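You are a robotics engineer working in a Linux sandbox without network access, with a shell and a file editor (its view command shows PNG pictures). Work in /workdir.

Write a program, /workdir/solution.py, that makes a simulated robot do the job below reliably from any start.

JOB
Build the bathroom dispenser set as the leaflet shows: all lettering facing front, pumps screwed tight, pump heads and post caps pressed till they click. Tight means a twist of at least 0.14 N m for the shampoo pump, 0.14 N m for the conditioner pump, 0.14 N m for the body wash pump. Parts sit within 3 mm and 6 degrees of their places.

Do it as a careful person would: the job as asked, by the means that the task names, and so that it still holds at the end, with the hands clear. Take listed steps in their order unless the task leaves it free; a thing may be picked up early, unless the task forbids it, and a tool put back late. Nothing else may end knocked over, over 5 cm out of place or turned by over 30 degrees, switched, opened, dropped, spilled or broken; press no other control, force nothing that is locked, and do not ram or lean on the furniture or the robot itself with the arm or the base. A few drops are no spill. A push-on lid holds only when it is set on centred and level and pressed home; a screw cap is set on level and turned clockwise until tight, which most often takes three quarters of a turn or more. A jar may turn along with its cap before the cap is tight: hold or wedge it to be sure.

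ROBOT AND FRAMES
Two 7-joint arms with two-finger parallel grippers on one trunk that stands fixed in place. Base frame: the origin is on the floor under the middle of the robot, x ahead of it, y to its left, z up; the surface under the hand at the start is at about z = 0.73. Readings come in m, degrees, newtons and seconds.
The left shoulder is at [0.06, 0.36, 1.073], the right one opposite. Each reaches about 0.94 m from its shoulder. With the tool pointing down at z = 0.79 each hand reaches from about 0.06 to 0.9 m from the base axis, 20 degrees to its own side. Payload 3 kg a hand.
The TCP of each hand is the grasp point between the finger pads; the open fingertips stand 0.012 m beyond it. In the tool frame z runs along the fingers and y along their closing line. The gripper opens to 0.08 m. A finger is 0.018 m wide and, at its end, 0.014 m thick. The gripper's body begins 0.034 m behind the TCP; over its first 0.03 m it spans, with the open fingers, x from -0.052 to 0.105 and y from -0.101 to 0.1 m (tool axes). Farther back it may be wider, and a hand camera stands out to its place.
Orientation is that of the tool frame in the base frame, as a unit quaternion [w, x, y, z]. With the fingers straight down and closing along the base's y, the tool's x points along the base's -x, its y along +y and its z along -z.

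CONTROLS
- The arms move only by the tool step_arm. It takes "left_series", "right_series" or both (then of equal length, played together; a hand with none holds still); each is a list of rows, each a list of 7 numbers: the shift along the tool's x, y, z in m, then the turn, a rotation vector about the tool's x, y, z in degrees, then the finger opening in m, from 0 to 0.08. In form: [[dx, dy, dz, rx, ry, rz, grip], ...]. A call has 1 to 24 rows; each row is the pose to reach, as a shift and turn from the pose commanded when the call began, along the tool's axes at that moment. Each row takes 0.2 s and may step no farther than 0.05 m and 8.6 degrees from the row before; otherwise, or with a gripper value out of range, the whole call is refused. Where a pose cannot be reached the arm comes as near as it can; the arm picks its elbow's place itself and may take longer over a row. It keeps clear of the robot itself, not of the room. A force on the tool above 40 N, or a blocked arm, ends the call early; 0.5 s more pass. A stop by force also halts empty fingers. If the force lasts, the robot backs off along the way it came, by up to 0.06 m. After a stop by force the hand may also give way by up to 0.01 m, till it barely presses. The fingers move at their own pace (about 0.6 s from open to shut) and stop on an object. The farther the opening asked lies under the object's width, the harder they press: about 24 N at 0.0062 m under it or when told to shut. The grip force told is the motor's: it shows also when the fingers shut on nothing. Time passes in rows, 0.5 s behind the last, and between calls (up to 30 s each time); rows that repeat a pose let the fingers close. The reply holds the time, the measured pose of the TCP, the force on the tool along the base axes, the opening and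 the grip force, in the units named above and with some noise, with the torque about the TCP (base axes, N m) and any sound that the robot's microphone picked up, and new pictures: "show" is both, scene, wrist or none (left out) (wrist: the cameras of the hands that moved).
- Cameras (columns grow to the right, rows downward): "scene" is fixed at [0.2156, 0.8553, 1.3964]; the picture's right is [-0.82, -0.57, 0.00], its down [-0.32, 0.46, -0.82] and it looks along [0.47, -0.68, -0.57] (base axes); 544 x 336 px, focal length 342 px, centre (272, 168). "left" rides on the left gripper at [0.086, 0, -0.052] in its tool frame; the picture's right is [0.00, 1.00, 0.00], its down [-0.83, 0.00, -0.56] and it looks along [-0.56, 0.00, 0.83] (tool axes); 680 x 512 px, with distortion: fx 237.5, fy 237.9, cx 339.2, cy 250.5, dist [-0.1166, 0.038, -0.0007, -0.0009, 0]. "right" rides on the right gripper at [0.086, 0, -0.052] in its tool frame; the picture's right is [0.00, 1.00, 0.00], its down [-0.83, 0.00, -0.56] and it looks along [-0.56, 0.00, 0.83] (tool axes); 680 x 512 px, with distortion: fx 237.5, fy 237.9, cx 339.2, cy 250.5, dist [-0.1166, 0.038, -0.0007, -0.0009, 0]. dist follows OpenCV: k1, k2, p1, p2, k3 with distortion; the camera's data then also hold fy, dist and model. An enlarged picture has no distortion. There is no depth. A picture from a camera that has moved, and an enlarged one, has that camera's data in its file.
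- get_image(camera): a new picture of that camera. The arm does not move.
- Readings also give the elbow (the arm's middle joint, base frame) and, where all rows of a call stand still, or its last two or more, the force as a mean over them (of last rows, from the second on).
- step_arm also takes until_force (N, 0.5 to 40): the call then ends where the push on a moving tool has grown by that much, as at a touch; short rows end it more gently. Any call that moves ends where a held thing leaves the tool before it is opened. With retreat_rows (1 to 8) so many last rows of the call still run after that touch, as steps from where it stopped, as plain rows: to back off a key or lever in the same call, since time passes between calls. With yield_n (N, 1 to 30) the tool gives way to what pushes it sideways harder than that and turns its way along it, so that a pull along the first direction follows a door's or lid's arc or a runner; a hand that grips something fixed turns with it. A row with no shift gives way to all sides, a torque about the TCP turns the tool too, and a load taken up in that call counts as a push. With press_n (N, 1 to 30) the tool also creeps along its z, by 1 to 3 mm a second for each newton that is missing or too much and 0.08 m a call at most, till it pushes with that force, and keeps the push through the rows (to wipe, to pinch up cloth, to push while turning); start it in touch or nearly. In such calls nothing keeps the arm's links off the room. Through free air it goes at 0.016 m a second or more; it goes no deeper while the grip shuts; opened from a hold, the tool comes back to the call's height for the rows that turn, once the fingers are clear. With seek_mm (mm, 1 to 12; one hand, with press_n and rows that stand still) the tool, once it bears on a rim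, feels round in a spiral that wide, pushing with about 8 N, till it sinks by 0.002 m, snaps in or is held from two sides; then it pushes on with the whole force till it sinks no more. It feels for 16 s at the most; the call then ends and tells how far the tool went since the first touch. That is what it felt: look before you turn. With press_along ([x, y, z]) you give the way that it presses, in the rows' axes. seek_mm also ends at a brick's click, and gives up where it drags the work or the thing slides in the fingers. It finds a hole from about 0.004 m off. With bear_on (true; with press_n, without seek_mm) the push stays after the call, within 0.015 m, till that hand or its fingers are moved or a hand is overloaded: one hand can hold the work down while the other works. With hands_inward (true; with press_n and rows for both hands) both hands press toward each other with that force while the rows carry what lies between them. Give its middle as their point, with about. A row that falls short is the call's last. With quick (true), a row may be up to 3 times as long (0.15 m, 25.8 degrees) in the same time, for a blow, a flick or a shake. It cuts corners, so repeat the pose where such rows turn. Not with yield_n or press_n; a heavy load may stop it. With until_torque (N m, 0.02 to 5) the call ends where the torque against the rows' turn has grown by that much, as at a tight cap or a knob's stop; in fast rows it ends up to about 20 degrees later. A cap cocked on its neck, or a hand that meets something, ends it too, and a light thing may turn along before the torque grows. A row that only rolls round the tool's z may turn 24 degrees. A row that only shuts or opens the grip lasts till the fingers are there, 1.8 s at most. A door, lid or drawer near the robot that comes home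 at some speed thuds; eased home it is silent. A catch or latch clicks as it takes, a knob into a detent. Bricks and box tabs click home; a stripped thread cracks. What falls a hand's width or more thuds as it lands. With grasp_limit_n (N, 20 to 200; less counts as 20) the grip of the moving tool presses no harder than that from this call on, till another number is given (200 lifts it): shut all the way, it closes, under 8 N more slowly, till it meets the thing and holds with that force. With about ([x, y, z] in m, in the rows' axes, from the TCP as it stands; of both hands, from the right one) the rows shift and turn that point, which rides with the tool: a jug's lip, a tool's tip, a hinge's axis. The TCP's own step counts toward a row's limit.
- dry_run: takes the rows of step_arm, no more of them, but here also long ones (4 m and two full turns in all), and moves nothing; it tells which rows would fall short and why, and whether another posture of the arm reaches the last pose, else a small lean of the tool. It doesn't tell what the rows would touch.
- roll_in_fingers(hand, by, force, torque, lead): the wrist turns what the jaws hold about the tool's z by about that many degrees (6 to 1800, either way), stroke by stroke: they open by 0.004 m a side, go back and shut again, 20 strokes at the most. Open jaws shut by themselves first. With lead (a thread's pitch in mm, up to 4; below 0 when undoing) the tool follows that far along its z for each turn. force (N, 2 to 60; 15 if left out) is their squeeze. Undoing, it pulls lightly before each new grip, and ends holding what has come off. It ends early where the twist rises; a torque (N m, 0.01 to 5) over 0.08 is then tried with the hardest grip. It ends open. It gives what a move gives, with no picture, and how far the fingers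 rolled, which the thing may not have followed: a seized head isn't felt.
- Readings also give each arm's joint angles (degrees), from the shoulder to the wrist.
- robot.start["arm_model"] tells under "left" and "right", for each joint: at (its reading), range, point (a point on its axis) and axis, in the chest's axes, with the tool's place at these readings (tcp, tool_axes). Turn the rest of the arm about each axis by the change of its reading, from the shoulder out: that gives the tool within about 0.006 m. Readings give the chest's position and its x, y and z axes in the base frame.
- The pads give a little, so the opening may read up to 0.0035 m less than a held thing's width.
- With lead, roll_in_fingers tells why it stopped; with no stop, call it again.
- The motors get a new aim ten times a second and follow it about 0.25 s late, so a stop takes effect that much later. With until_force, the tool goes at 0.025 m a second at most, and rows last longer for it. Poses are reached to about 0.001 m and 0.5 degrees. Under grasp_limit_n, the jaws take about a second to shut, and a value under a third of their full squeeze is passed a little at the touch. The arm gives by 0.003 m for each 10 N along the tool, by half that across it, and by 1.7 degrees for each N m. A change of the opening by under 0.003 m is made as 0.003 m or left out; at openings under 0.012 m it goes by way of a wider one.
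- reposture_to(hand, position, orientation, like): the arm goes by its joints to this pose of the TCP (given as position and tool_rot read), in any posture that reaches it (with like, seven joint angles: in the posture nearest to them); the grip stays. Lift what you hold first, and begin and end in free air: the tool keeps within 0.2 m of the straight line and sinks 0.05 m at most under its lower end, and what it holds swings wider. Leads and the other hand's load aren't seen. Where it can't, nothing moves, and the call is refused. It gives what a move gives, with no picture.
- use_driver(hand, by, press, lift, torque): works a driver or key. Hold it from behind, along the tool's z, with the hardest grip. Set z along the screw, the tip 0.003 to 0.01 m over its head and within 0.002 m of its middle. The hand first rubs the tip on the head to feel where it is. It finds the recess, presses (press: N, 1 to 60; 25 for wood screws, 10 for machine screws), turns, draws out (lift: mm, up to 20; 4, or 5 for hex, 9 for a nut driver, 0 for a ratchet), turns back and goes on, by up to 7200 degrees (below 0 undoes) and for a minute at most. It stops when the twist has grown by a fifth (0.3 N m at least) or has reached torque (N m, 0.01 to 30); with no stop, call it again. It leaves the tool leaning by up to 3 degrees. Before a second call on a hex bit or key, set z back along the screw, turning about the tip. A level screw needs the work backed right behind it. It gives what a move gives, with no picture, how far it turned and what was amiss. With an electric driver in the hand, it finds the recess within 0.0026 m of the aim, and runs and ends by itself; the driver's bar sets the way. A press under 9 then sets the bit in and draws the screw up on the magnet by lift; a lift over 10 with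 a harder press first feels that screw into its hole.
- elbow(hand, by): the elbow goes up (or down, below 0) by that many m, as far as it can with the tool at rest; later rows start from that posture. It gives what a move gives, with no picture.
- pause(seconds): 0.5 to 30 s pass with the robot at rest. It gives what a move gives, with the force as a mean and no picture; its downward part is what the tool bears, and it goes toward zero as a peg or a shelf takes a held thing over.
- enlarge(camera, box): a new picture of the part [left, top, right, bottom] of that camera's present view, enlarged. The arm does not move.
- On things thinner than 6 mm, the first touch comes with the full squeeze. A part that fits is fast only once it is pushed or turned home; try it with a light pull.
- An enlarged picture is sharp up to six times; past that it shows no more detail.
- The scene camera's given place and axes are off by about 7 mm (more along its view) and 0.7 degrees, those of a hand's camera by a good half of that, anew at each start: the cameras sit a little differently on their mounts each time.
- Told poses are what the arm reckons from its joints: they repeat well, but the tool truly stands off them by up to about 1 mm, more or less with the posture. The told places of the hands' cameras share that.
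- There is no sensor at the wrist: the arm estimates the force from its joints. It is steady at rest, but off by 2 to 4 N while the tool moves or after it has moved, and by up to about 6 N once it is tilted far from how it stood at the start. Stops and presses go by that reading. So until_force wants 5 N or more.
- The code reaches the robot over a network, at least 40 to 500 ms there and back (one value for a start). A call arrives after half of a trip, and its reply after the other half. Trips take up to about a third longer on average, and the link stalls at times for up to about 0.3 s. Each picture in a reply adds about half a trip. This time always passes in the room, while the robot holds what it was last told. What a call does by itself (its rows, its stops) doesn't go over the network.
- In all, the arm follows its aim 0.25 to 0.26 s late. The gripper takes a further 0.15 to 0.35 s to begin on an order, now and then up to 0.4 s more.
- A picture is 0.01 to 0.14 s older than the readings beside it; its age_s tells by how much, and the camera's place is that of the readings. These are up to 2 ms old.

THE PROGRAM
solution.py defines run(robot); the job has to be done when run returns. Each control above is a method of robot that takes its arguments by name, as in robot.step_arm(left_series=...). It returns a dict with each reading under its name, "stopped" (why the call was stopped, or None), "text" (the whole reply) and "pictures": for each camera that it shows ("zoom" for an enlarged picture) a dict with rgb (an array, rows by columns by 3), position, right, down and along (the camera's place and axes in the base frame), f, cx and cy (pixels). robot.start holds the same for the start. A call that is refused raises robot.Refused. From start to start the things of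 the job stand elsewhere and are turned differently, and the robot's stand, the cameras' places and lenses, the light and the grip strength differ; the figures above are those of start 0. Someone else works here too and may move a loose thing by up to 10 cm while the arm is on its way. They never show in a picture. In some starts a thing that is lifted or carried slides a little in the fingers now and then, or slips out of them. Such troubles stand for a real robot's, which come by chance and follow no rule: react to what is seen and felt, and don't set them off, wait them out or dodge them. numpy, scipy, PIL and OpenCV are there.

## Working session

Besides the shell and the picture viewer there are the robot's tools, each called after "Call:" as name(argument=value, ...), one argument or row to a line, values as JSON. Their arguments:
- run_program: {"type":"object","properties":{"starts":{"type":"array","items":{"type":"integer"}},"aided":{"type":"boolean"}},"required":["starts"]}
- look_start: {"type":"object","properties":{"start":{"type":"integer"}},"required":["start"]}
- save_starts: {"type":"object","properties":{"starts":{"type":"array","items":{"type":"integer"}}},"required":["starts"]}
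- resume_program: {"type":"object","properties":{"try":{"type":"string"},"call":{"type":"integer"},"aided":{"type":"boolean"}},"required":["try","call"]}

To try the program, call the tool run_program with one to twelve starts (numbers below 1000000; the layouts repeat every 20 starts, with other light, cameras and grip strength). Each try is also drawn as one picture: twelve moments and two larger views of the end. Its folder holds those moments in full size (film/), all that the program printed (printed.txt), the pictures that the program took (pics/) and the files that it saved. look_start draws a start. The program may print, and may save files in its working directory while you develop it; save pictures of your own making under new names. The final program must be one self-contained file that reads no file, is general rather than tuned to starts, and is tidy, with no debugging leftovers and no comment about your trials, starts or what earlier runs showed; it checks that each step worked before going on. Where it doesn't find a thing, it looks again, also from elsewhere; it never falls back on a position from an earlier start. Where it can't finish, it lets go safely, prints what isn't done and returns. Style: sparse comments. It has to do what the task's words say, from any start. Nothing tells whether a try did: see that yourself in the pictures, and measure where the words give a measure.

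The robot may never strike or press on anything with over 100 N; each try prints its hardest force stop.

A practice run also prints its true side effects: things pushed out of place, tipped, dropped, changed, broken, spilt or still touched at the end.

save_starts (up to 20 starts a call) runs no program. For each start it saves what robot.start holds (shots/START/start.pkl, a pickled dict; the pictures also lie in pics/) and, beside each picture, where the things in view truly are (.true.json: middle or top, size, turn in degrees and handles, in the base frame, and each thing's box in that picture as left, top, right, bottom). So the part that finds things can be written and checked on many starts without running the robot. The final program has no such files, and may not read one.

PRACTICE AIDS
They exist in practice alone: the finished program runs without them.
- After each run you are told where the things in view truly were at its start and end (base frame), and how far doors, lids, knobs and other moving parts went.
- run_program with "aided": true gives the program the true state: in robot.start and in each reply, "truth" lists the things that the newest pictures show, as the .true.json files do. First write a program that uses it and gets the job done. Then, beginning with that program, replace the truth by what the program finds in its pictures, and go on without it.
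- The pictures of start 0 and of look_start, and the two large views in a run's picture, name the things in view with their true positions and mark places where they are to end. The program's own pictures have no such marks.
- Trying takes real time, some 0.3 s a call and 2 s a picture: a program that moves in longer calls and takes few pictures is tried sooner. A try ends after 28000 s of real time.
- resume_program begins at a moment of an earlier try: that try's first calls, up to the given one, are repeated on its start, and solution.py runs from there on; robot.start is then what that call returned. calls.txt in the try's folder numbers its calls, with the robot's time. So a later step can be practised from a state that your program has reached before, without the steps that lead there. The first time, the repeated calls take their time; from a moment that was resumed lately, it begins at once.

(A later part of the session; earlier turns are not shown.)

```bash
cd /workdir/dev; ls; wc -l p*.py; cat b.sh prod.sh; cat p0_head.py p1_fit.py
```

```text
CAL.pkl
L0.pkl
LEAF.pkl
SPOT.pkl
_e.py
_r.py
b.sh
build.sh
dv.py
e1.py
e2.py
e3.py
e4.py
e5.py
e6.py
e7.py
e8.py
e9.py
ed.py
hook.py
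ik.py
lay.py
m.py
old
p0_head.py
p1_fit.py
p2_parts.py
p3_arm.py
p4_scene.py
p5_bench.py
p6_plan.py
p7_job.py
p8_main.py
prod.sh
safe_045.py
sh.py
shares.py
snap.sh
t1.py
t10.py
t11.py
t12.py
t13.py
t14.py
t14f.py
t15.py
t16.py
t17.py
t18.py
t19.py
t2.py
t20.py
t21.py
t22.py
t23.py
t24.py
t25.py
t26.py
t27.py
t28.py
t29.py
t3.py
t30.py
t31.py
t4.py
t40.py
t41.py
t42.py
t43.py
t44.py
t45.py
t46.py
t5.py
t50.py
t51.py
t52.py
t53.py
t54.py
t55.py
t56.py
t57.py
t58.py
t6.py
t60.py
t61.py
t62.py
t63.py
t64.py
t65.py
t66.py
t67.py
t68.py
t69.py
t7.py
t70.py
t71.py
t72.py
t73.py
t74.py
t75.py
t76.py
t77.py
t78.py
t79.py
t8.py
top.py
x1.py
x10.py
x11.py
x12.py
x13.py
x14.py
x15.py
x16.py
x17.py
x18.py
x19.py
x2.py
x20.py
x3.py
x4.py
x5.py
x6.py
x7.py
x8.py
x9.py
x_base.py
    94 p0_head.py
   315 p1_fit.py
    77 p2_parts.py
   277 p3_arm.py
   408 p4_scene.py
   368 p5_bench.py
   235 p6_plan.py
   454 p7_job.py
    11 p8_main.py
  2239 total
#!/bin/bash
# dev build; optional: run-prefix call [main file]
cd /workdir/dev
if [ -n "$1" ]; then echo "RESUME='$(ls -d /workdir/runs/$1*|head -1)/state_$2.pkl'" > _r.py; else echo "RESUME=None" > _r.py; fi
./build.sh hook.py _r.py ${3:-x10.py}
#!/bin/bash
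cd /workdir/dev
cat p[0-9]*_*.py | grep -v '^\s*note(' > ../solution.py
python3 -c "import ast;ast.parse(open('/workdir/solution.py').read())" && wc -l ../solution.py
grep -n 'show(\|true_of\|pickle' ../solution.py
"""Builds the bathroom dispenser set in the order of its leaflet."""
import collections
import contextlib
import dataclasses
import functools
import itertools

import cv2
import numpy as np
from scipy import ndimage
from scipy.spatial.transform import Rotation

MM = 0.001
EX, EY, EZ = np.eye(3)
ZERO = np.zeros(3)
CUBE = np.array(list(itertools.product((-1, 1), repeat=3)))


class Trouble(Exception):
    """A step did not work; it may be tried again."""


# ---------------------------------------------------------------- frames

def rot(vec):
    return Rotation.from_rotvec(vec).as_matrix()


def rotvec(R):
    return Rotation.from_matrix(R).as_rotvec()


def frame(p=ZERO, R=None):
    T = np.eye(4)
    T[:3, 3] = p
    if R is not None:
        T[:3, :3] = R
    return T


def mm(x=0.0, y=0.0, z=0.0, yaw=0.0, pitch=0.0):
    """Frame from millimetres and degrees."""
    return frame(np.array([x, y, z]) * MM, rot(EZ * np.radians(yaw)) @ rot(EY * np.radians(pitch)))


def inv(T):
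    return frame(-T[:3, :3].T @ T[:3, 3], T[:3, :3].T)


def squared(T):
    """T with its axes set square again."""
    return frame(T[:3, 3], rot(rotvec(T[:3, :3])))


def apply(T, P):
    return np.asarray(P) @ T[:3, :3].T + T[:3, 3]


def nudged(T, d):
    """T shifted by d[:3] and turned by d[3:] in its own axes."""
    return T @ frame(d[:3], rot(d[3:6]))


def raised(T, dz):
    return frame(EZ * dz) @ T


def spun(T, angle):
    """T turned about the vertical through its origin."""
    return frame(T[:3, 3], rot(EZ * np.radians(angle)) @ T[:3, :3])


def yaw_of(T):
    return np.degrees(np.arctan2(T[1, 0], T[0, 0]))


def tilt_of(T):
    return np.degrees(np.arccos(np.clip(T[2, 2], -1, 1)))


def wrap(a, period=360.0):
    return (a + period / 2) % period - period / 2


def unit(v):
    return v / (np.linalg.norm(v, axis=-1, keepdims=True) + 1e-12)


def apart(A, B):
    """Distance (m) and angle (degrees) between two frames."""
    return np.linalg.norm(A[:3, 3] - B[:3, 3]), np.degrees(np.linalg.norm(rotvec(A[:3, :3].T @ B[:3, :3])))


DOWN = frame(R=np.diag([-1.0, 1.0, -1.0]))


# ---------------------------------------------------------------- shapes and their fit to pictures

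class Shape:
    """Edges and solids of a part; built in millimetres, kept in metres."""

    def __init__(self, step=3.0):
        self.step = step
        self.rows, self.boxes, self.tubes = [], [], []

    def table(self):
        return np.array(self.rows)

    def balls(self):
        """Rows of x, y, z and radius along the edges."""
        return self.table[::2][:, [0, 1, 2, 12]]

    def hulls(self):
        """The corners of each solid."""
        turn = np.linspace(0, 2 * np.pi, 12, endpoint=False)
        rims = [[(x + r * np.cos(a), y + r * np.sin(a), z) for a in turn for z in (z0, z1)]
                for x, y, z0, z1, r in self.tubes]
        return [c + h * CUBE for c, h in self.boxes] + [np.array(rim) for rim in rims]

    def core(self):
        """Points spread through its solids."""
        return np.concatenate([hull.mean(0) + k * (hull - hull.mean(0)) for hull in self.hulls for k in (0.3, 0.55, 0.8)])

    def bounds(self):
        P = np.concatenate(self.hulls)
        return (P.max(0) + P.min(0)) / 2, (P.max(0) - P.min(0)) / 2

    def corners(self, margin=0.0):
        return self.bounds[0] + (self.bounds[1] + margin) * CUBE

    def _add(self, P, T, n1, n2, r, weight):
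        for row in zip(P, *(np.broadcast_to(v, P.shape) for v in (T, n1, n2))):
            self.rows.append(np.concatenate([row[0] * MM, *row[1:], [r * MM, weight]]))
        return self

    def line(self, a, b, n1=EZ, n2=EZ, r=0.0, weight=1.0):
        a, b = np.array(a, float), np.array(b, float)
        n = max(2, int(round(np.linalg.norm(b - a) / self.step)))
        s = (np.arange(n)[:, None] + 0.8) / (n + 0.6)
        return self._add(a + s * (b - a), unit(b - a), n1, n2, r, weight)

    def ring(self, x, y, z, radius, up=1, out=0, r=0.0, weight=1.0):
        a = np.linspace(0, 2 * np.pi, max(24, int(6.3 * radius / self.step)), endpoint=False)
        e = np.stack([np.cos(a), np.sin(a), 0 * a], 1)
        P = np.array([x, y, z - up * r]) + e * (radius - r)
        return self._add(P, np.cross(EZ, e), EZ * up, e if out else EZ * up, r, weight)

    def window(self, x, y, z, w, d):
        c = [(x - w / 2, y - d / 2, z), (x + w / 2, y - d / 2, z), (x + w / 2, y + d / 2, z), (x - w / 2, y + d / 2, z)]
        for i in range(4):
            self.line(c[i - 1], c[i])
        return self

    def box(self, x, y, z0, z1, w, d, r=0.0, foot=0.0, weight=1.0):
        c, h = np.array([x, y, (z0 + z1) / 2]), np.array([w, d, z1 - z0]) / 2
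        self.boxes.append((c * MM, (h - 0.3 * r - 0.1) * MM))
        for k, si, sj in itertools.product(range(3), (-1, 1), (-1, 1)):
            n1, n2 = np.eye(3)[k - 1] * si, np.eye(3)[k - 2] * sj
            share = weight * (foot if min(n1[2], n2[2]) < 0 else 1.0)
            if share:
                mid, half = c + (n1 + n2) * (h - r), np.eye(3)[k] * (h - r)
                self.line(mid - half, mid + half, n1, n2, r, share)
        return self

    def tube(self, x, y, z0, z1, radius, r=0.0, top=1.0, foot=0.0, weight=1.0):
        self.tubes.append(np.array([x, y, z0 + 0.3 * r + 0.1, z1 - 0.3 * r - 0.1, radius - 0.3 * r - 0.15]) * MM)
        self.line((x, y, z0 + r), (x, y, z1 - r), ZERO, ZERO, radius, weight)
        for z, up, share in ((z1, 1, top), (z0, -1, foot)):
            if share:
                self.ring(x, y, z, radius, up, 1, r, share * weight)
        return self

    def include(self, other, p):
        """Takes in another shape, shifted by p (m)."""
        self.rows += [np.concatenate([row[:3] + p, row[3:]]) for row in other.rows[::max(1, round(self.step / other.step))]]
        self.boxes += [(c + p, h) for c, h in other.boxes]
        self.tubes += [tube + (p[0], p[1], p[2], p[2], 0) for tube in other.tubes]
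        return self

    def hides(self, P, eye):
        """Which points lie behind a solid as seen from eye (own frame)."""
        D = eye - P
        D = np.where(np.abs(D) < 1e-9, 1e-9, D)
        hit = np.zeros(len(P), bool)
        for c, h in self.boxes:
            a, b = (c - h - P) / D, (c + h - P) / D
            hit |= np.maximum(np.minimum(a, b).max(1), 0) < np.minimum(np.maximum(a, b).min(1), 1)
        for x, y, z0, z1, radius in self.tubes:
            Q = P[:, :2] - (x, y)
            dd, qd = (D[:, :2] ** 2).sum(1), (Q * D[:, :2]).sum(1)
            root = np.sqrt(np.maximum(qd ** 2 - dd * ((Q ** 2).sum(1) - radius ** 2), 0))
            a, b = (z0 - P[:, 2]) / D[:, 2], (z1 - P[:, 2]) / D[:, 2]
            near = np.maximum(np.maximum((-qd - root) / dd, np.minimum(a, b)), 0)
            hit |= near < np.minimum(np.minimum((-qd + root) / dd, np.maximum(a, b)), 1)
        return hit

    def distance(self, P):
        """Signed distance of the points (own frame) to the nearest solid."""
        spans = [np.abs(P - c) - h for c, h in self.boxes]
        for x, y, z0, z1, radius in self.tubes:
            spans.append(np.stack([np.hypot(P[:, 0] - x, P[:, 1] - y) - radius,
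                                   np.abs(P[:, 2] - (z0 + z1) / 2) - (z1 - z0) / 2], 1))
        return np.min([np.linalg.norm(np.maximum(s, 0), axis=1) + np.minimum(s.max(1), 0) for s in spans], 0)

    def gap(self, balls, T, most):
        """Least distance to the balls (rows of x, y, z, radius), which T puts into the own frame."""
        P = apply(T, balls[:, :3])
        near = (np.abs(P - self.bounds[0]) - self.bounds[1]).max(1) - balls[:, 3] < most
        return min(most, (self.distance(P[near]) - balls[near, 3]).min()) if near.any() else most

    def outline(self, eye):
        """Points, tangents and weights of the edges that show from eye (own frame)."""
        E = self.table
        P, T, n1, n2, r, w = E[:, :3], E[:, 3:6], E[:, 6:9], E[:, 9:12], E[:, 12:13], E[:, 13]
        ray = unit(eye - P)
        side = unit(np.cross(T, ray))
        steep = np.abs((T * ray).sum(1)) < 0.97
        sharp = (r[:, 0] == 0) & (np.maximum((n1 * ray).sum(1), (n2 * ray).sum(1)) > 0.05)
        keep = [(P, sharp)]
        for s in (side, -side):
            keep.append((P + r * s, (r[:, 0] > 0) & (np.minimum((s * n1).sum(1), (s * n2).sum(1)) > -1e-6)))
        index = np.concatenate([np.nonzero(k & steep)[0] for _, k in keep])
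        Q = np.concatenate([q[k & steep] for q, k in keep])
        seen = ~self.hides(Q, eye)
        return Q[seen], T[index][seen], w[index][seen]


class Lens:
    """A hand camera's told mount, and what the true one differs by."""
    SPREAD = np.array([3e-3] * 3 + [6e-3] * 3)

    def __init__(self, mount):
        self.mount, self.error, self.table = mount, np.zeros(6), np.zeros(3)


def camera_axes(pic):
    u, _, vt = np.linalg.svd(np.array([pic['right'], pic['down'], pic['along']], float).T)
    return u @ vt


class View:
    """An undistorted picture, taken by a hand whose TCP stood at tcp."""

    def __init__(self, pic, lens, tcp, opening):
        self.rgb, self.lens, self.opening = pic['rgb'], lens, opening
        self.f, self.centre = float(pic['f']), np.array([pic['cx'], pic['cy']], float)
        self.tool = frame(tcp, camera_axes(pic) @ lens.mount[:3, :3].T)
        self.told = self.tool @ lens.mount
        self.size = np.array(self.rgb.shape[1::-1])
        self.tone = self.blurred(0.8)

    def blurred(self, sigma):
        return cv2.GaussianBlur(self.rgb.astype(np.float32), (0, 0), sigma)

    def pose(self, error=None):
        return nudged(self.told, self.lens.error if error is None else error)

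    def eye(self):
        return self.pose()[:3, 3]

    def project(self, P, error=None):
        Q = apply(inv(self.pose(error)), P)
        return self.centre + self.f * Q[..., :2] / np.maximum(Q[..., 2:], 1e-3)

    def scale(self, P):
        """Pixels to the metre at P."""
        return self.f / max(apply(inv(self.pose()), P)[2], 0.02)

    def shows(self, P, margin=3, hand=True):
        uv = self.project(P)
        ok = ((uv > margin) & (uv < self.size - 1 - margin)).all(-1)
        if hand and self.opening is not None:
            back = inv(self.tool)
            ok &= ~hand_screen(round(self.opening, 3)).hides(apply(back, P), apply(back, self.eye()))
        return ok

    def edges(self, shape, T, others=()):
        """The shape's visible edge points: own frame, pixels, pixel normals, weights."""
        eye = self.eye()
        Q, D, w = shape.outline(apply(inv(T), eye))
        P = apply(T, Q)
        ok = self.shows(P)
        for other, O in others:
            ok &= ~other.hides(apply(inv(O), P), apply(inv(O), eye))
        uv = self.project(P[ok])
        along = unit(self.project(apply(T, Q[ok] + 1e-4 * D[ok])) - uv)
        return Q[ok], uv, along[:, ::-1] * (1, -1), w[ok]


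def sample(img, uv):
    flat = np.asarray(uv, np.float32).reshape(-1, 2)
    padded = np.resize(flat, (len(flat) // 1024 + 1, 1024, 2))
    out = cv2.remap(img, padded, None, cv2.INTER_LINEAR, borderMode=cv2.BORDER_REPLICATE)
    return out.reshape((-1,) + img.shape[2:])[:len(flat)].reshape(np.shape(uv)[:-1] + img.shape[2:])


def find_edges(view, uv, normal, reach):
    """Offsets (px) of the likeliest edges along the normals, and the trust in each."""
    n = int(np.ceil(reach)) + 1
    across = uv[:, None] + np.arange(-n - 1, n + 2)[None, :, None] * normal[:, None]
    along = (normal[:, ::-1] * (1, -1))[:, None]
    strip = sum(sample(view.tone, across + k * along) for k in (-1.5, 0, 1.5)) / 3
    g = np.sqrt((((strip[:, 2:] - strip[:, :-2]) / 2) ** 2).mean(-1))
    d = np.arange(-n + 1, n)
    mid = g[:, 1:-1]
    strength = ((mid >= g[:, :-2]) & (mid > g[:, 2:])) * mid / (strip[:, 2:-2].mean(-1) + 14)
    merit = strength / (strength + 0.06) * np.exp(-0.5 * (d / (0.7 * reach)) ** 2)
    k, i = merit.argmax(1), np.arange(len(uv))
    a, b, c = g[i, k], g[i, k + 1], g[i, k + 2]
    offset = d[k] + np.clip(0.5 * (c - a) / np.maximum(2 * b - a - c, 1e-6), -0.5, 0.5)
    return offset, strength[i, k] ** 2 / (strength[i, k] ** 2 + 0.03 ** 2)


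class Sight:
    """A shape at a pose in some views. spread tells how far each of its six degrees of
    freedom may give (m, rad), in the axes of pivot; others are the (shape, pose) pairs that may hide it."""

    def __init__(self, shape, pose, views, spread, others=(), pivot=np.eye(4)):
        self.shape, self.pose, self.views, self.others, self.pivot = shape, pose, views, others, pivot
        self.spread, self.share = np.array(spread, float), 0.0


def refine(sights, reach=(3, 2, 1.2, 0.8, 0.6), lens=None):
    """Moves the sights (and the lens, if given) onto the edges within reach (mm) of them.
    Leaves in each sight the share of its outline that was found."""
    spread = np.concatenate([s.spread for s in sights] + [Lens.SPREAD if lens else np.zeros(6)])
    active = np.nonzero(spread)[0]
    x = np.concatenate([np.zeros(6 * len(sights)), lens.error if lens else np.zeros(6)])
    starts = [(squared(s.pose) @ squared(s.pivot), inv(squared(s.pivot))) for s in sights]

    def moved(x):
        return [nudged(T, x[6 * k:6 * k + 6]) @ back for k, (T, back) in enumerate(starts)]

    for span in reach:
        found, totals = [], np.full(len(sights), 8.0)
        for k, sight in enumerate(sights):
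            for view in sight.views:
                Q, uv, normal, w = view.edges(sight.shape, sight.pose, sight.others)
                if len(Q):
                    px = max(1.5, span * MM * view.scale(apply(sight.pose, Q.mean(0))))
                    offset, trust = find_edges(view, uv, normal, px)
                    found.append((k, view, Q, uv + offset[:, None] * normal, normal, w * trust, px))
                    totals[k] += w.sum()
        if not found:
            return

        def misses(x):
            poses = moved(x)
            return np.concatenate([((v.project(apply(poses[k], Q), x[-6:] if lens else None) - goal) * n).sum(1)
                                   for k, v, Q, goal, n, _, _ in found])

        owner = np.concatenate([np.full(len(f[2]), f[0]) for f in found])
        trust = np.concatenate([f[5] for f in found])
        width = np.concatenate([np.full(len(f[2]), 0.4 * f[6]) for f in found])
        weight = trust / (3 * width) ** 2
        e = misses(x)
        J = np.stack([(misses(x + 1e-6 * np.eye(len(x))[i]) - e) / 1e-6 for i in active], 1)
        step = np.zeros(len(active))
        for _ in range(6):
            W = weight / (1 + ((e + J @ step) / width) ** 2) ** 2
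            H = J.T @ (J * W[:, None]) + np.diag(spread[active] ** -2)
            step = -np.linalg.solve(H, J.T @ (W * e) + x[active] / spread[active] ** 2)
        x[active] += step
        near = trust * (np.abs(e + J @ step) < 2 * width)
        for k, (sight, T) in enumerate(zip(sights, moved(x))):
            sight.pose, sight.share = T, near[owner == k].sum() / totals[k]
        if lens:
            lens.error = x[-6:].copy()


def fit(shape, pose, views, spread=(1, 1, 0, 0, 0, 1), reach=(3, 2, 1.2, 0.8, 0.6), others=(), pivot=None):
    """The fitted pose and the share of the outline found; spread is in the axes of pivot, else of the base."""
    sight = Sight(shape, pose, views, spread, others, frame(R=pose[:3, :3].T) if pivot is None else inv(pose) @ pivot)
    refine([sight], reach)
    return sight.pose, sight.share


def search(shape, poses, views, span, step, others=(), keep=1, belief=None):
    """Best poses among those given, each shifted level by up to span (mm). Returns (score, pose) pairs.
    belief(T, shifts), if given, weighs the scores."""
    ticks = np.arange(-int(span / step), int(span / step) + 1) * step * MM
    shifts = np.array([(x, y, 0) for x in ticks for y in ticks])
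    slopes = []
    for view in views:
        blur = max(0.8, 0.45 * step * MM * view.scale(poses[0][:3, 3]))
        tone = np.log(view.blurred(blur) + 14)
        gx, gy = (cv2.Sobel(tone, -1, *k, ksize=1) * (blur + 0.6) / 2.8 for k in ((1, 0), (0, 1)))
        tensor = np.stack([(gx * gx).mean(2), 2 * (gx * gy).mean(2), (gy * gy).mean(2)], -1)
        slopes.append(tensor / (tensor[..., :1] + tensor[..., 2:] + 0.03 ** 2))
    ranked = []
    for T in poses:
        score, total = np.zeros(len(shifts)), 1e-9
        for view, slope in zip(views, slopes):
            Q, _, n, w = view.edges(shape, T, others)
            some = slice(None, None, len(Q) // 200 + 1)
            Q, n, w = Q[some], n[some], w[some]
            if len(Q):
                uv = view.project(apply(T, Q)[None] + shifts[:, None])
                cos2 = np.stack([n[:, 0] ** 2 - n[:, 1] ** 2, 2 * n[:, 0] * n[:, 1], n[:, 1] ** 2 - n[:, 0] ** 2], 1)
                score += np.einsum('spk,pk->s', sample(slope, uv), cos2 * w[:, None])
                total += w.sum()
        score *= belief(T, shifts) if belief else 1.0
        ranked.append((score.max() / total, frame(shifts[score.argmax()]) @ T))
    return sorted(ranked, key=lambda pair: -pair[0])[:keep]
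```

```bash
cd /workdir/dev; cat p2_parts.py p4_scene.py
```

```text
# ---------------------------------------------------------------- the parts (mm, origin under the middle, front toward -y)

PITCH, POCKET_Y, FLOOR, SLOT_Y, POST_X, POST_TOP, PIN_TOP = 62.0, 16.0, 10.0, -41.0, 106.0, 108.7, 128.0
SEAT, CAP_SEAT, PUMP_SEAT, HEAD_SEAT, LEAD = 12.0, 116.3, 121.0, 147.5, 3.0


def stand_shape():
    s = Shape(4).box(0, 0, 0, FLOOR, 240, 100, foot=0.3)
    s.box(0, 16.3, FLOOR, 34.6, 182.4, 57.6).box(0, SLOT_Y, FLOOR, 19.3, 180.2, 10.9)
    for x in (-PITCH, 0, PITCH):
        s.window(x, POCKET_Y, 34.6, 50.4, 50.4).window(x, SLOT_Y, 19.3, 51.9, 5.6)
    for x in (-POST_X, POST_X):
        s.tube(x, POCKET_Y, FLOOR, POST_TOP, 5.9).tube(x, POCKET_Y, POST_TOP, PIN_TOP - 0.6, 3.95, 1.3)
    return s


def bottle_shape(w=48, h=96.0, rv=5.5, rt=5.5, rb=5.5, neck=11.55, top=121.9, bore=8.35):
    s = Shape(2.5).box(0, 0, 0, h - 0.5, w - 1, w - 1, 6, weight=0).tube(0, 0, h + 4, top, neck).ring(0, 0, top, bore)
    for out, along in ((EX, EY), (EY, -EX), (-EX, -EY), (-EY, EX)):
        corner = (out + along) * (w / 2 - rv)
        s.line(corner + 5 * EZ, corner + (h - 6) * EZ, out, along, rv)
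        for z, up, r, weight in ((h - rt, EZ, rt, 1.5), (rb, -EZ, rb, 0.6)):
            middle = out * (w / 2 - r) + z * EZ
            s.line(middle - 19 * along, middle + 19 * along, out, up, r, weight)
    return s


def bar_shape(l=240, w=40, t=8, big=13.0, small=4.8):
    s = Shape(3).box(0, 0, 0, t, l, w, foot=0.5)
    for x, radius in ((-POST_X, small), (-PITCH, big), (0, big), (PITCH, big), (POST_X, small)):
        s.ring(x, 0, t, radius)
    return s


def cap_shape(r=9, h=15, top=19, r2=5):
    s = Shape(1).tube(0, 0, 0, h, r, foot=0.6)
    s.tubes.append(np.array([0, 0, h, top - 0.1, r2]) * MM)
    return s.ring(0, 0, top, r2)


def head_shape(r=12, z0=8.8, z1=20.4, f=2.8, skirt=8.8, l=35.8, w=8.1, s0=12.8, s1=18.1):
    s = Shape(1.2).tube(0, 0, z0, z1, r, f, foot=1).tube(0, 0, 0, z0, skirt, top=0, foot=0.5)
    return s.box(0, -(l + 8) / 2, s0, s1, w, l - 8, 1.0, foot=1)


def pump_shape(r=15.53, h=16, r0=15.86, stem=4.55, top=36.8, r1=3.5, c=1.5, tube=2.7):
    s = Shape(1.5).tube(0, 0, 0, h, r, 0.6).ring(0, 0, 0, r0, -1, 1, weight=0.6)
    s.tube(0, 0, h, top - c, stem, top=0).ring(0, 0, top, r1)
    return s.tube(0, 0, -84, 0, tube, top=0, weight=0.2)


def plate_shape(l=50, t=4, h=28):
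    s = Shape(1.2).box(0, 0, 0, h, l, t, foot=0.3)
    for stripe in (24.4, 25.55):
        s.line((-21, -t / 2, stripe), (21, -t / 2, stripe), -EY, -EY, weight=0.5)
    return s


def pump_rack_shape(l=190, w=44, z0=92, z1=100, bw=64, bh=10, wall=10):
    s = Shape(4).box(0, 0, z0, z1, l, w, foot=0.5).box(0, 0, 0, bh, l, bw, foot=0.3)
    return s.box(-(l - wall) / 2, 0, bh, z0, wall, w).box((l - wall) / 2, 0, bh, z0, wall, w)


def plate_rack_shape(l=230, w=34, h=11, slot=5.2):
    s = Shape(4).box(0, 0, 0, h, l, w, foot=0.3)
    return s.line((-l / 2, slot / 2, h), (l / 2, slot / 2, h)).line((-l / 2, -slot / 2, h), (l / 2, -slot / 2, h))


def bar_rest_shape(x=74, t=10, w=50, h=12, spine=12, sh=5):
    return Shape(2).box(-x, 0, 0, h, t, w).box(x, 0, 0, h, t, w).box(0, 0, 0, sh, 2 * x, spine)


STAND, BOTTLE, BAR, CAP, HEAD = stand_shape(), bottle_shape(), bar_shape(), cap_shape(), head_shape()
PUMP, PLATE, PUMP_RACK, PLATE_RACK, BAR_REST = pump_shape(), plate_shape(), pump_rack_shape(), plate_rack_shape(), bar_rest_shape()
LEAFLET, LEAFLET_LEAN = Shape(100).box(0, 30, 0, 314, 421, 60), frame(R=rot(-EX * np.radians(29)))


# ---------------------------------------------------------------- the things of the job

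# A tint against the table's: log red/green, log blue/green, their tolerance, least and most log brightness,
# and the share of it that is left where the gloss washes it out.
Colour = collections.namedtuple('Colour', 'red blue tolerance low high pale', defaults=[1.0])
TABLE, WOOD = Colour(0, 0, 0.05, -0.8, 0.5), Colour(0.36, -0.45, 0.14, -1.5, 1)
DARK, LIGHT = Colour(0.125, -0.07, 0.06, -4, -0.25), Colour(0.135, -0.1, 0.075, -0.5, 2)
GOLD, SILVER = Colour(0.27, -0.65, 0.3, -2, 2), Colour(0.125, -0.07, 0.08, -0.1, 2)
BROWN, GREEN = Colour(0.62, -0.45, 0.24, -4, -0.3, 0.3), Colour(-0.14, -0.38, 0.13, -2, 0.3, 0.4)
GLARE = np.array([0.125, -0.07, 0.7])


@dataclasses.dataclass(eq=False)
class Grasp:
    dislike: float
    pose: np.ndarray
    width: float


def grasps(width, z, yaws=(0,), pitches=(0,), y=0.0, ahead=0.0, dislike=0.0, liked=0):
    """Tool poses in a part's frame; ahead is away from the camera's side, and a pitch above zero raises the camera."""
    return [Grasp(dislike + abs(pitch - liked) / 40, mm(0, y, z, yaw) @ mm(ahead, pitch=pitch) @ DOWN, width * MM)
            for pitch in pitches for yaw in yaws]


def flank_grasps(width, heights, pitches, out, dislike, yaws=(0, 90, 180, 270), y=0.0):
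    """Grasps from the sides, this far out from the part's axis, with the camera to either end."""
    return [grasp for z in heights for way in (1, -1)
            for grasp in grasps(width, z, yaws, way * np.array(pitches), y, way * out, dislike, way * pitches[0])]


def end_grasps(tips, dislike=0.0):
    """Grasps of a plate by its ends, from the front or else the rear, with the fingertips at this height on it."""
    return [Grasp(dislike + abs(pitch + 26) / 15 + (yaw < 0), mm(0, 0, tips, yaw, pitch) @ mm(z=12) @ DOWN, 50 * MM)
            for yaw in (90, -90) for pitch in (-26, -23, -30, -20, -34)]


def rescue_grasps(width, radius, heights, yaws=(0,), y=0.0, pitches=(43, 70, 90, 110, 133, 137)):
    """Grasps of a part that lies with its axis at radius over the table, the fingers just clear of that.
    Those that lean most and hold it near an end can give it a quarter turn."""
    found = []
    for pitch, z in itertools.product(pitches, heights):
        reach = 12 * abs(np.sin(np.radians(pitch))) + 9 * abs(np.cos(np.radians(pitch)))
        liked = np.interp(pitch, (43, 137), (max(heights), min(heights)))
        found += flank_grasps(width, [z], [pitch], max(0, reach + 0.6 - radius), abs(z - liked) / 40, yaws, y)
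    return found


def crosswise(found, z):
    """The grasps, turned so that the fingers close along the part's axis, about the point at z on it."""
    return [Grasp(grasp.dislike + 0.2, mm(z=z, pitch=90) @ grasp.pose, grasp.width) for grasp in found]


# A way to lie: length, width and heights of a level area of the thing's colour,
# the poses that it may have from under the middle of that area, and the doubt that it lies so.
Lie = collections.namedtuple('Lie', 'patch poses doubt', defaults=([np.eye(4)], 0.0))


def lying(height, z, pitch=90.0, roll=0.0):
    """Pose of a leaning part whose axis, at z on it, is this high over the origin."""
    return mm(z=height, pitch=pitch) @ mm(z=-z, yaw=roll)


def tumbled(pitches, gaps, rolls=(0,)):
    """Poses of a bottle that leans by these angles, its lowest edge by these gaps over the table."""
    return [lying(gap + 5.5 + 18.5 * np.sin(np.radians(pitch)) + 42.5 * abs(np.cos(np.radians(pitch))), 48, pitch, roll)
            for pitch in pitches for gap in gaps for roll in rolls]


def propped(heights, pitches):
    """Poses of a plate that leans by these angles, its middle at these heights."""
    return [mm(yaw=90) @ lying(height, 14, pitch, -90) for height in heights for pitch in pitches]


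class Thing:
    """Lengths are in millimetres, angles in degrees; a symmetry of 0 means round."""
    lies = []       # the ways it may lie on the table
    falls = []      # more of them, after a try at it has failed
    rests = []      # the postures that it keeps on the bare table
    rescues = []    # its grasps when it has fallen over
    outline = 360   # symmetry of its outline
    symmetry = 360  # symmetry that its place allows
    draw = 10.0     # lift that takes it clear of where it is kept
    low = False     # whether it is carried just over the table
    depth = 0.0     # how far it goes into its place
    rim = None      # the last part of that way, which is a close fit, if not all of it
    snug = 0.0      # this near to where it rests it is past the rim
    proud = 0.0     # how far over its place it rests till it is pressed or screwed
    drop = 0.0      # how far over its place it is let go
    aside = 0.0     # how far it is held aside so as not to hide the stand
    face = None     # its lettering: half width, y, lowest and highest z
    slots = ()      # where it keeps parts

    def __init__(self, name, colour, goal=None, host=None, rack=None):
        self.name, self.colour, self.goal, self.host, self.rack = name, colour, goal, host, rack
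        self.pose = self.dropped = None
        self.fronts, self.tries = [frame()], collections.Counter()
        self.seated = self.done = False

    def loose(self):
        return bool(self.lies or self.falls) and not self.rack and not self.seated

    def likenesses(self):
        """The turns that change nothing but where its lettering is."""
        return twins(frame(), self.outline)

    def solid(self):
        return self.shape, self.pose

    def is_at(self, T):
        return self.pose is not None and any(
            apart(self.pose, P)[0] < 5 * MM and apart(self.pose, P)[1] < 12 for P in twins(T, self.outline))


class Stand(Thing):
    shape, lies, draw, low = STAND, [Lie((240, 100, 5))], 15.0, True
    grasps = (grasps(57.6, 32, (0, 180), (15, 22), y=16.3) + grasps(57.6, 32, (0, 180), y=16.3, ahead=24, dislike=1.0)
              + grasps(57.6, 32, (0, 180), y=16.3, ahead=38, dislike=1.5))


class Bottle(Thing):
    shape, outline, face = BOTTLE, 90, (10, -24, 46, 78)
    draw, low, depth, snug, aside = 24.0, True, 23.0, 11.0, 70.0
    lies = [Lie((46, 46, 70, 17)), Lie((92, 44, 44), tumbled((66, 78, 90, 102), (0, 11)), 0.2),
            Lie((92, 44, 70), tumbled((54, 66, 78, 90, 102), (0, 20, 35)), 0.25),
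            Lie((46, 46, 70), tumbled((0, 14, 28, 42), (0, 14, 30), (0, 45)), 0.3)]
    rests = [frame(), *tumbled([90], [0], (0, 90, 180, 270))]
    grasps = (grasps(23.1, 110, (0, 180)) + grasps(23.1, 110, (90, 270, 45, 135, 225, 315), dislike=0.1)
              + grasps(23.1, 112, range(0, 360, 30), (-15, 15, -30, 30))
              + flank_grasps(48, (74,), (45, 35, 55), 10, 1.4) + flank_grasps(48, (50, 74, 22), (90, 72, 108), 10, 0.0)
              + flank_grasps(23.1, (110,), (90, 72, 108, 55, 125), 2, 0.3)
              + flank_grasps(48, (50, 80, 16), (90, 72, 108, 55, 125), 20, 0.5))


class Bar(Thing):
    shape, outline, symmetry, depth, snug, drop, aside = BAR, 180, 180, 25.5, 12.0, 4.0, 110.0
    lies = [Lie((240, 40, 17), [mm(z=12)]), Lie((240, 40, 5), doubt=0.05)]
    grasps = grasps(40, 7) + grasps(40, 9, pitches=(-15, 15)) + grasps(40, 13.3, dislike=0.5)


class Cap(Thing):
    shape, lies, outline, symmetry, depth, snug, proud = CAP, [Lie((16, 16, 5))], 0, 0, 11.5, 5.0, 1.5
    grasps = grasps(18, 16) + grasps(18, 17, (0, 10), (-10, 10, -20, 20, -30, 35), dislike=0.3)
    rests, rescues = [frame(), lying(9, 9), lying(10, 9, 180)], rescue_grasps(18, 9, (3.5, 9, 16)) + crosswise(rescue_grasps(19, 9, [0], (90, 270)), 9.5)
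    falls = [Lie((16, 16, 5), [T], 0.03) for T in rests[1:]]


class Pump(Thing):
    shape, outline, symmetry, draw, depth, rim, snug, proud = PUMP, 0, 0, 100.0, 97.0, 13.0, 3.5, 6.0
    grasps = grasps(31, 15)
    rests = [lying(15.7, 8), lying(16.9, 8, 81.1)]
    rescues = (rescue_grasps(31, 15.7, [12]) + rescue_grasps(5.4, 9, (-45, -20), pitches=(47, 65, 85, 105, 125))
               + crosswise(flank_grasps(16, [0], (90, 70, 50), 18, 0.2, (90, 270)), 8))
    falls = [Lie((22, 22, 16), [T]) for T in rests]


class Head(Thing):
    shape, lies, depth, snug, proud = HEAD, [Lie((22, 22, 17))], 10.5, 2.0, 6.5
    grasps = (grasps(24, 17, (90,)) + grasps(24, 17, (62, 118, 270, 242, 298), dislike=0.15)
              + grasps(47.8, 17, (0, 180), (0, -20, 20), y=-11.9, dislike=0.5)
              + grasps(24, 18, (90, 270, 62, 118, 242, 298), (-10, 10, -20, 20, -30, 35), dislike=0.3))
    rests = [frame(), lying(12, 14, 90, 13), lying(12, 14, 90, 167), lying(6.4, 14, 180)]
    rescues = rescue_grasps(47.8, 9.3, (5, 12, 17.6), (13, -13, 167, -167), -11.9)
    falls = [Lie((18, 18, 10), [T], 0.03) for T in rests[1:]]


class Plate(Thing):
    shape, outline, draw, low, depth, snug, face = PLATE, 180, 25.0, True, 7.3, 3.6, (18, -2, 13, 25)
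    grasps = end_grasps(15) + end_grasps(21, 0.6)
    rests = propped([14], [0]) + propped([2], [90, -90]) + propped([14], [180])
    rescues = rescue_grasps(50, 2, (2.4, 14, 25.6), (90, 270)) + crosswise(rescue_grasps(28, 2, (-18, 0, 18), (90, 270)), 14)
    lies = [Lie((46, 6, 14))]
    falls = [Lie((48, 26, 4), rests[1:2]), Lie((46, 8, 28), propped((19, 25, 31), (-24, -12, 0, 12, 24)), 0.15),
             Lie((46, 20, 16), propped((8, 14, 20), (45, 68, 90)), 0.2)]

    def likenesses(self):
        return twins(frame(), 180) + ([] if self.rack else twins(lying(14, 14, 180), 180))


class MiddlePlate(Plate):
    """The fingers do not fit between its neighbours, so it is held by its very top and let go early."""
    grasps, drop = end_grasps(24.4), 4.3


class PumpRack(Thing):
    shape, lies, outline = PUMP_RACK, [Lie((190, 44, 5, 96))], 180
    slots = [mm(58.3 * k, 0, 100) for k in (-1, 0, 1)]
    tops = np.array([(11 * np.cos(a), 11 * np.sin(a), 16) for a in np.arange(0, 6.2, 0.2)]) * MM


class PlateRack(Thing):
    shape, lies, outline = PLATE_RACK, [Lie((230, 34, 5))], 180
    slots = [mm(82 * k, 0, 4) for k in (-1, 0, 1)]
    tops = np.array([(x, 0, 27.5) for x in range(-20, 21, 2)]) * MM


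class BarRest(Thing):
    shape = BAR_REST


def turns(period, step):
    return np.arange(0, period, step) if period else [0]


def twins(T, symmetry):
    """The poses that are the same as T to a thing of this symmetry."""
    return [T @ mm(yaw=a) for a in range(0, 360, symmetry or 20)]


# ---------------------------------------------------------------- finding them

def tint(rgb):
    log = np.log(rgb + 6.0)
    return np.stack([log[..., 0] - log[..., 1], log[..., 2] - log[..., 1], log.mean(-1)], -1)


def relative_tint(view, rgb):
    return np.where(rgb.min(-1, keepdims=True) > 242, GLARE, tint(rgb) - view.lens.table)


def tints(view, P):
    return relative_tint(view, sample(view.tone, view.project(P)))


def is_colour(t, colour):
    seen, full = t[..., :2] - GLARE[:2], colour[:2] - GLARE[:2]
    share = np.clip(seen @ full / (full @ full + 1e-9), colour.pale, 1)
    near = np.linalg.norm(seen - share[..., None] * full, axis=-1) < share * colour.tolerance
    return near & (t[..., 2] > colour.low) & (t[..., 2] < colour.high)


def table_tint(views, level):
    """The tint of the table, the bluest large surface ahead of the robot."""
    P = np.array([(x, y, level) for x in np.arange(0.45, 0.85, 0.01) for y in np.arange(-0.4, 0.4, 0.01)])
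    t = np.concatenate([tint(sample(v.tone, v.project(P[v.shows(P)]))) for v in views])
    blue = t[:, 1] - t[:, 0]
    return np.median(t[np.abs(blue - np.percentile(blue, 85)) < 0.05], 0)


def nearest(views, point, count=3):
    showing = [view for view in views if view.shows(point[None], 25)[0]]
    return sorted(showing, key=lambda view: np.linalg.norm(view.eye() - point))[:count]


def face_points(face, T):
    half, y, low, high = face
    return apply(T, np.array([[(x, y, z) for x in np.arange(-half, half + 1)] for z in np.arange(low, high + 1)]) * MM)


def hidden(P, eye, others):
    """Which of the points lie behind one of the solids."""
    return np.any([np.zeros(len(P))] + [shape.hides(apply(inv(O), P), apply(inv(O), eye)) for shape, O in others], 0)


def faces(eye, face, T, others):
    """How squarely the face shows from eye; 0 where it is hidden."""
    P = face_points(face, T)[::4, ::4].reshape(-1, 3)
    return 0.0 if hidden(P, eye, others).any() else max(0.0, unit(eye - P.mean(0)) @ -T[:3, 1])


def lettering(view, face, T):
    """Contrast of fine detail on the face."""
    tone = np.log(sample(view.tone, view.project(face_points(face, T))).mean(-1) + 14)
    return (ndimage.gaussian_filter(tone, 0.8) - ndimage.gaussian_filter(tone, 2.5))[3:-3, 3:-3].std()


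def overhang(view, place):
    """How far (mm) the top of the plate at this place stands to the rear, at the end where that is most.
    None if nothing there stands out from the dark stand."""
    ys, found = np.arange(-9, 11, 0.1), []
    for end in (-1, 1):
        P = np.array([[(end * x, y, 28) for x in range(13, 22)] for y in ys]) * MM
        t = tint(sample(view.tone, view.project(apply(place, P))).mean(1))
        t -= np.median(t[-15:], 0)
        contrast = np.linalg.norm(np.c_[t[:, :2], np.maximum(t[:, 2], 0) / 2], axis=1)
        level = np.percentile(contrast, 85)
        if level < 0.25:
            return None
        found.append(ys[contrast > 0.6 * level].max() - 2)
    return max(found, key=abs)


class Plan:
    """The table from above, cell by cell, as the survey pictures show it."""
    CELL, CORNER, SIZE = 3 * MM, np.array([0.22, -0.75]), (300, 510)

    def __init__(self, views, level):
        self.views, self.level, self._layers, self.known = views, level, {}, []
        self.cells = np.stack(np.meshgrid(*map(np.arange, self.SIZE), indexing='ij'), -1) * self.CELL + self.CORNER
        self.covered = collections.defaultdict(lambda: [np.zeros(v.size[::-1], np.uint8) for v in views])
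        self.open = np.ones(self.SIZE, bool)

    def inside(self, T, length, width):
        Q = (self.cells - T[:2, 3]) @ rot(EZ * np.radians(yaw_of(T)))[:2, :2]
        return (np.abs(Q) < np.array([length, width]) * MM / 2).all(-1)

    def explain(self, shape, T, colour):
        """Leaves the pixels of a known thing of this colour out of later searches."""
        self.known.append((shape, T))
        for view, *masks in zip(self.views, self.covered[None], self.covered[colour]):
            for hull in shape.hulls:
                P = apply(T, hull + 2.5 * MM * np.sign(hull - hull.mean(0)))
                for mask in masks if apply(inv(view.pose()), P)[:, 2].min() > 0.02 else ():
                    cv2.fillConvexPoly(mask, cv2.convexHull(np.int32(view.project(P).round())), 1)

    def share(self, height, colour, other=False, beside=None):
        """For each cell, the share of the views that show the colour (or any other) at this height over it.
        The known things are left out, or only those of the colour beside."""
        if height not in self._layers:
            P = np.c_[self.cells.reshape(-1, 2), np.full(np.prod(self.SIZE), self.level + height * MM)]
            seen = [(v, np.int32(np.nonzero(v.shows(P, hand=False))[0])) for v in self.views]
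            self._layers[height] = [(i, np.int16(v.project(P[i]).round()), np.float32(tints(v, P[i]))) for v, i in seen]
        votes, count = np.zeros((2, np.prod(self.SIZE)), np.float32)
        for (i, uv, t), mask in zip(self._layers[height], self.covered[beside]):
            free = 1 - mask[uv[:, 1], uv[:, 0]]
            votes[i] += free * (is_colour(t, colour) != other)
            count[i] += free
        return (votes / np.maximum(count, 1.2)).reshape(self.SIZE)

    def peaks(self, image, template, radius, yaws, keep):
        """Where template(x, y) fits the image best: (score, x, y, yaw)."""
        ticks = np.arange(-int(radius * MM / self.CELL), int(radius * MM / self.CELL) + 1) * self.CELL / MM
        u, v = np.meshgrid(ticks, ticks, indexing='ij')
        scores = []
        for a in np.radians(yaws):
            kernel = np.float32(template(u * np.cos(a) + v * np.sin(a), v * np.cos(a) - u * np.sin(a)))
            scores.append(cv2.filter2D(np.float32(image), -1, kernel / kernel[kernel > 0].sum()))
        best, turn = np.max(scores, 0), np.argmax(scores, 0)
        found = []
        while len(found) < keep and best.max() > 0.25:
            i = np.unravel_index(best.argmax(), best.shape)
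            found.append((best[i], *(self.cells[i] / MM), yaws[turn[i]]))
            best[np.linalg.norm(self.cells - self.cells[i], axis=-1) < 1.5 * radius * MM] = 0
        return found

    def find_table(self):
        """The middle of the table's top and its size."""
        blobs, _ = ndimage.label(ndimage.binary_opening(self.share(0, TABLE) > 0.2, iterations=3))
        top = self.cells[blobs == 1 + np.bincount(blobs.ravel())[1:].argmax()]
        middle, size, angle = cv2.minAreaRect((top / MM).astype(np.float32))
        return mm(*middle, self.level / MM, wrap(angle, 90)), np.array(size if abs(wrap(angle, 180)) < 45 else size[::-1])

    def find_leaflet(self):
        """The foot of the leaflet, by the piece of the table that it covers, or None."""
        def template(x, y):
            inner, outer = (abs(x) < 210) & (y > 0) & (y < 130), (abs(x) < 235) & (y > -25) & (y < 130)
            return inner - 1.5 * (outer & ~inner)

        covered = (self.share(0, TABLE) <= 0.2) & self.open
        for score, x, y, yaw in self.peaks(covered, template, 270, np.arange(-110, -69), 1):
            if score > 0.6:
                return mm(x, y, self.level / MM, yaw)
        return None

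    def settle(self, thing, poses, span, fallen):
        """The best fit near the poses, level unless the thing has fallen, and how much of it shows there."""
        shape = thing.shape
        views = nearest(self.views, apply(poses[0], shape.bounds[0]), 3 + fallen)
        if not views:
            return None, -1.0
        masks = [np.float32(is_colour(relative_tint(view, view.tone), thing.colour)) for view in views if thing.tries]

        def belief(T, shifts=ZERO[None]):
            P = apply(T, shape.core) + shifts[:, None]
            filled = [sample(mask, view.project(P)).mean(1) for mask, view in zip(masks, views)]
            return np.minimum(1, np.mean(filled, 0) / 0.55) if filled else np.ones(len(shifts))

        if fallen:
            fits = [fit(shape, T, views, (1, 1, 0.01, 0.3, 0.3, 1), (7, 5, 4, 3, 3, 2, 1.5), self.known)
                    for _, T in search(shape, poses, views[:3], 2 * span, 4, self.known, 6, belief)]
        else:
            T = search(shape, poses, views, span, 2, self.known, 1, belief)[0][1]
            fits = [fit(shape, T, views, reach=(3, 2, 1.5), others=self.known)]
        return max(((T, share * belief(T)[0]) for T, share in fits), key=lambda pair: pair[1])

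    def find(self, thing):
        """The thing's pose by its colour and outline, or None."""
        best, likely = (1.0, None), 1.0
        if thing.dropped is not None:
            likely = np.interp(np.linalg.norm(self.cells - thing.dropped, axis=-1), (0.1, 0.25), (1.0, 0.55))
        for (length, width, *heights), postures, doubt in thing.lies + thing.falls * bool(thing.tries or not thing.lies):
            long, fallen = length > width, len(postures) > 1
            beside = thing.colour if fallen else None
            image = likely * self.open * self.share(heights[0], thing.colour, False, beside)
            for height in heights:
                image *= self.share(height, TABLE, True, beside) ** 2

            def template(x, y):
                return (np.maximum(abs(x / length), abs(y / width)) if long else np.hypot(x, y) / length) < 0.5

            for score, x, y, yaw in self.peaks(image, template, 0.6 * length, turns(180 * long, 4), 2 if fallen else 7):
                period, swing = 360 if fallen or tilt_of(postures[0]) > 5 else thing.outline, 2 if length > 100 else 5
                yaws = [yaw + a + d * swing for a in turns(period, 180) for d in range(-3, 4)] if long else turns(period, 20 if fallen else 9)
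                if score - doubt + 0.9 > best[0]:
                    poses = [mm(x, y, self.level / MM, a) @ P for a in yaws for P in postures]
                    T, share = self.settle(thing, poses, 6 + length / 16, fallen)
                    note('cand', thing, T, score, share, doubt)
                    best = max(best, (score + share - doubt, T), key=lambda pair: pair[0])
        return best[1]

    def find_in(self, rack):
        """Poses and tints of what stands in a rack's slots, fronts taken to face the robot."""
        T = min(twins(rack.pose, 180), key=lambda T: -T[0, 1])
        poses = [T @ slot for slot in rack.slots]
        return [(P, np.median(np.concatenate([tints(v, apply(P, rack.tops)) for v in nearest(self.views, P[:3, 3])]), 0))
                for P in poses]
```

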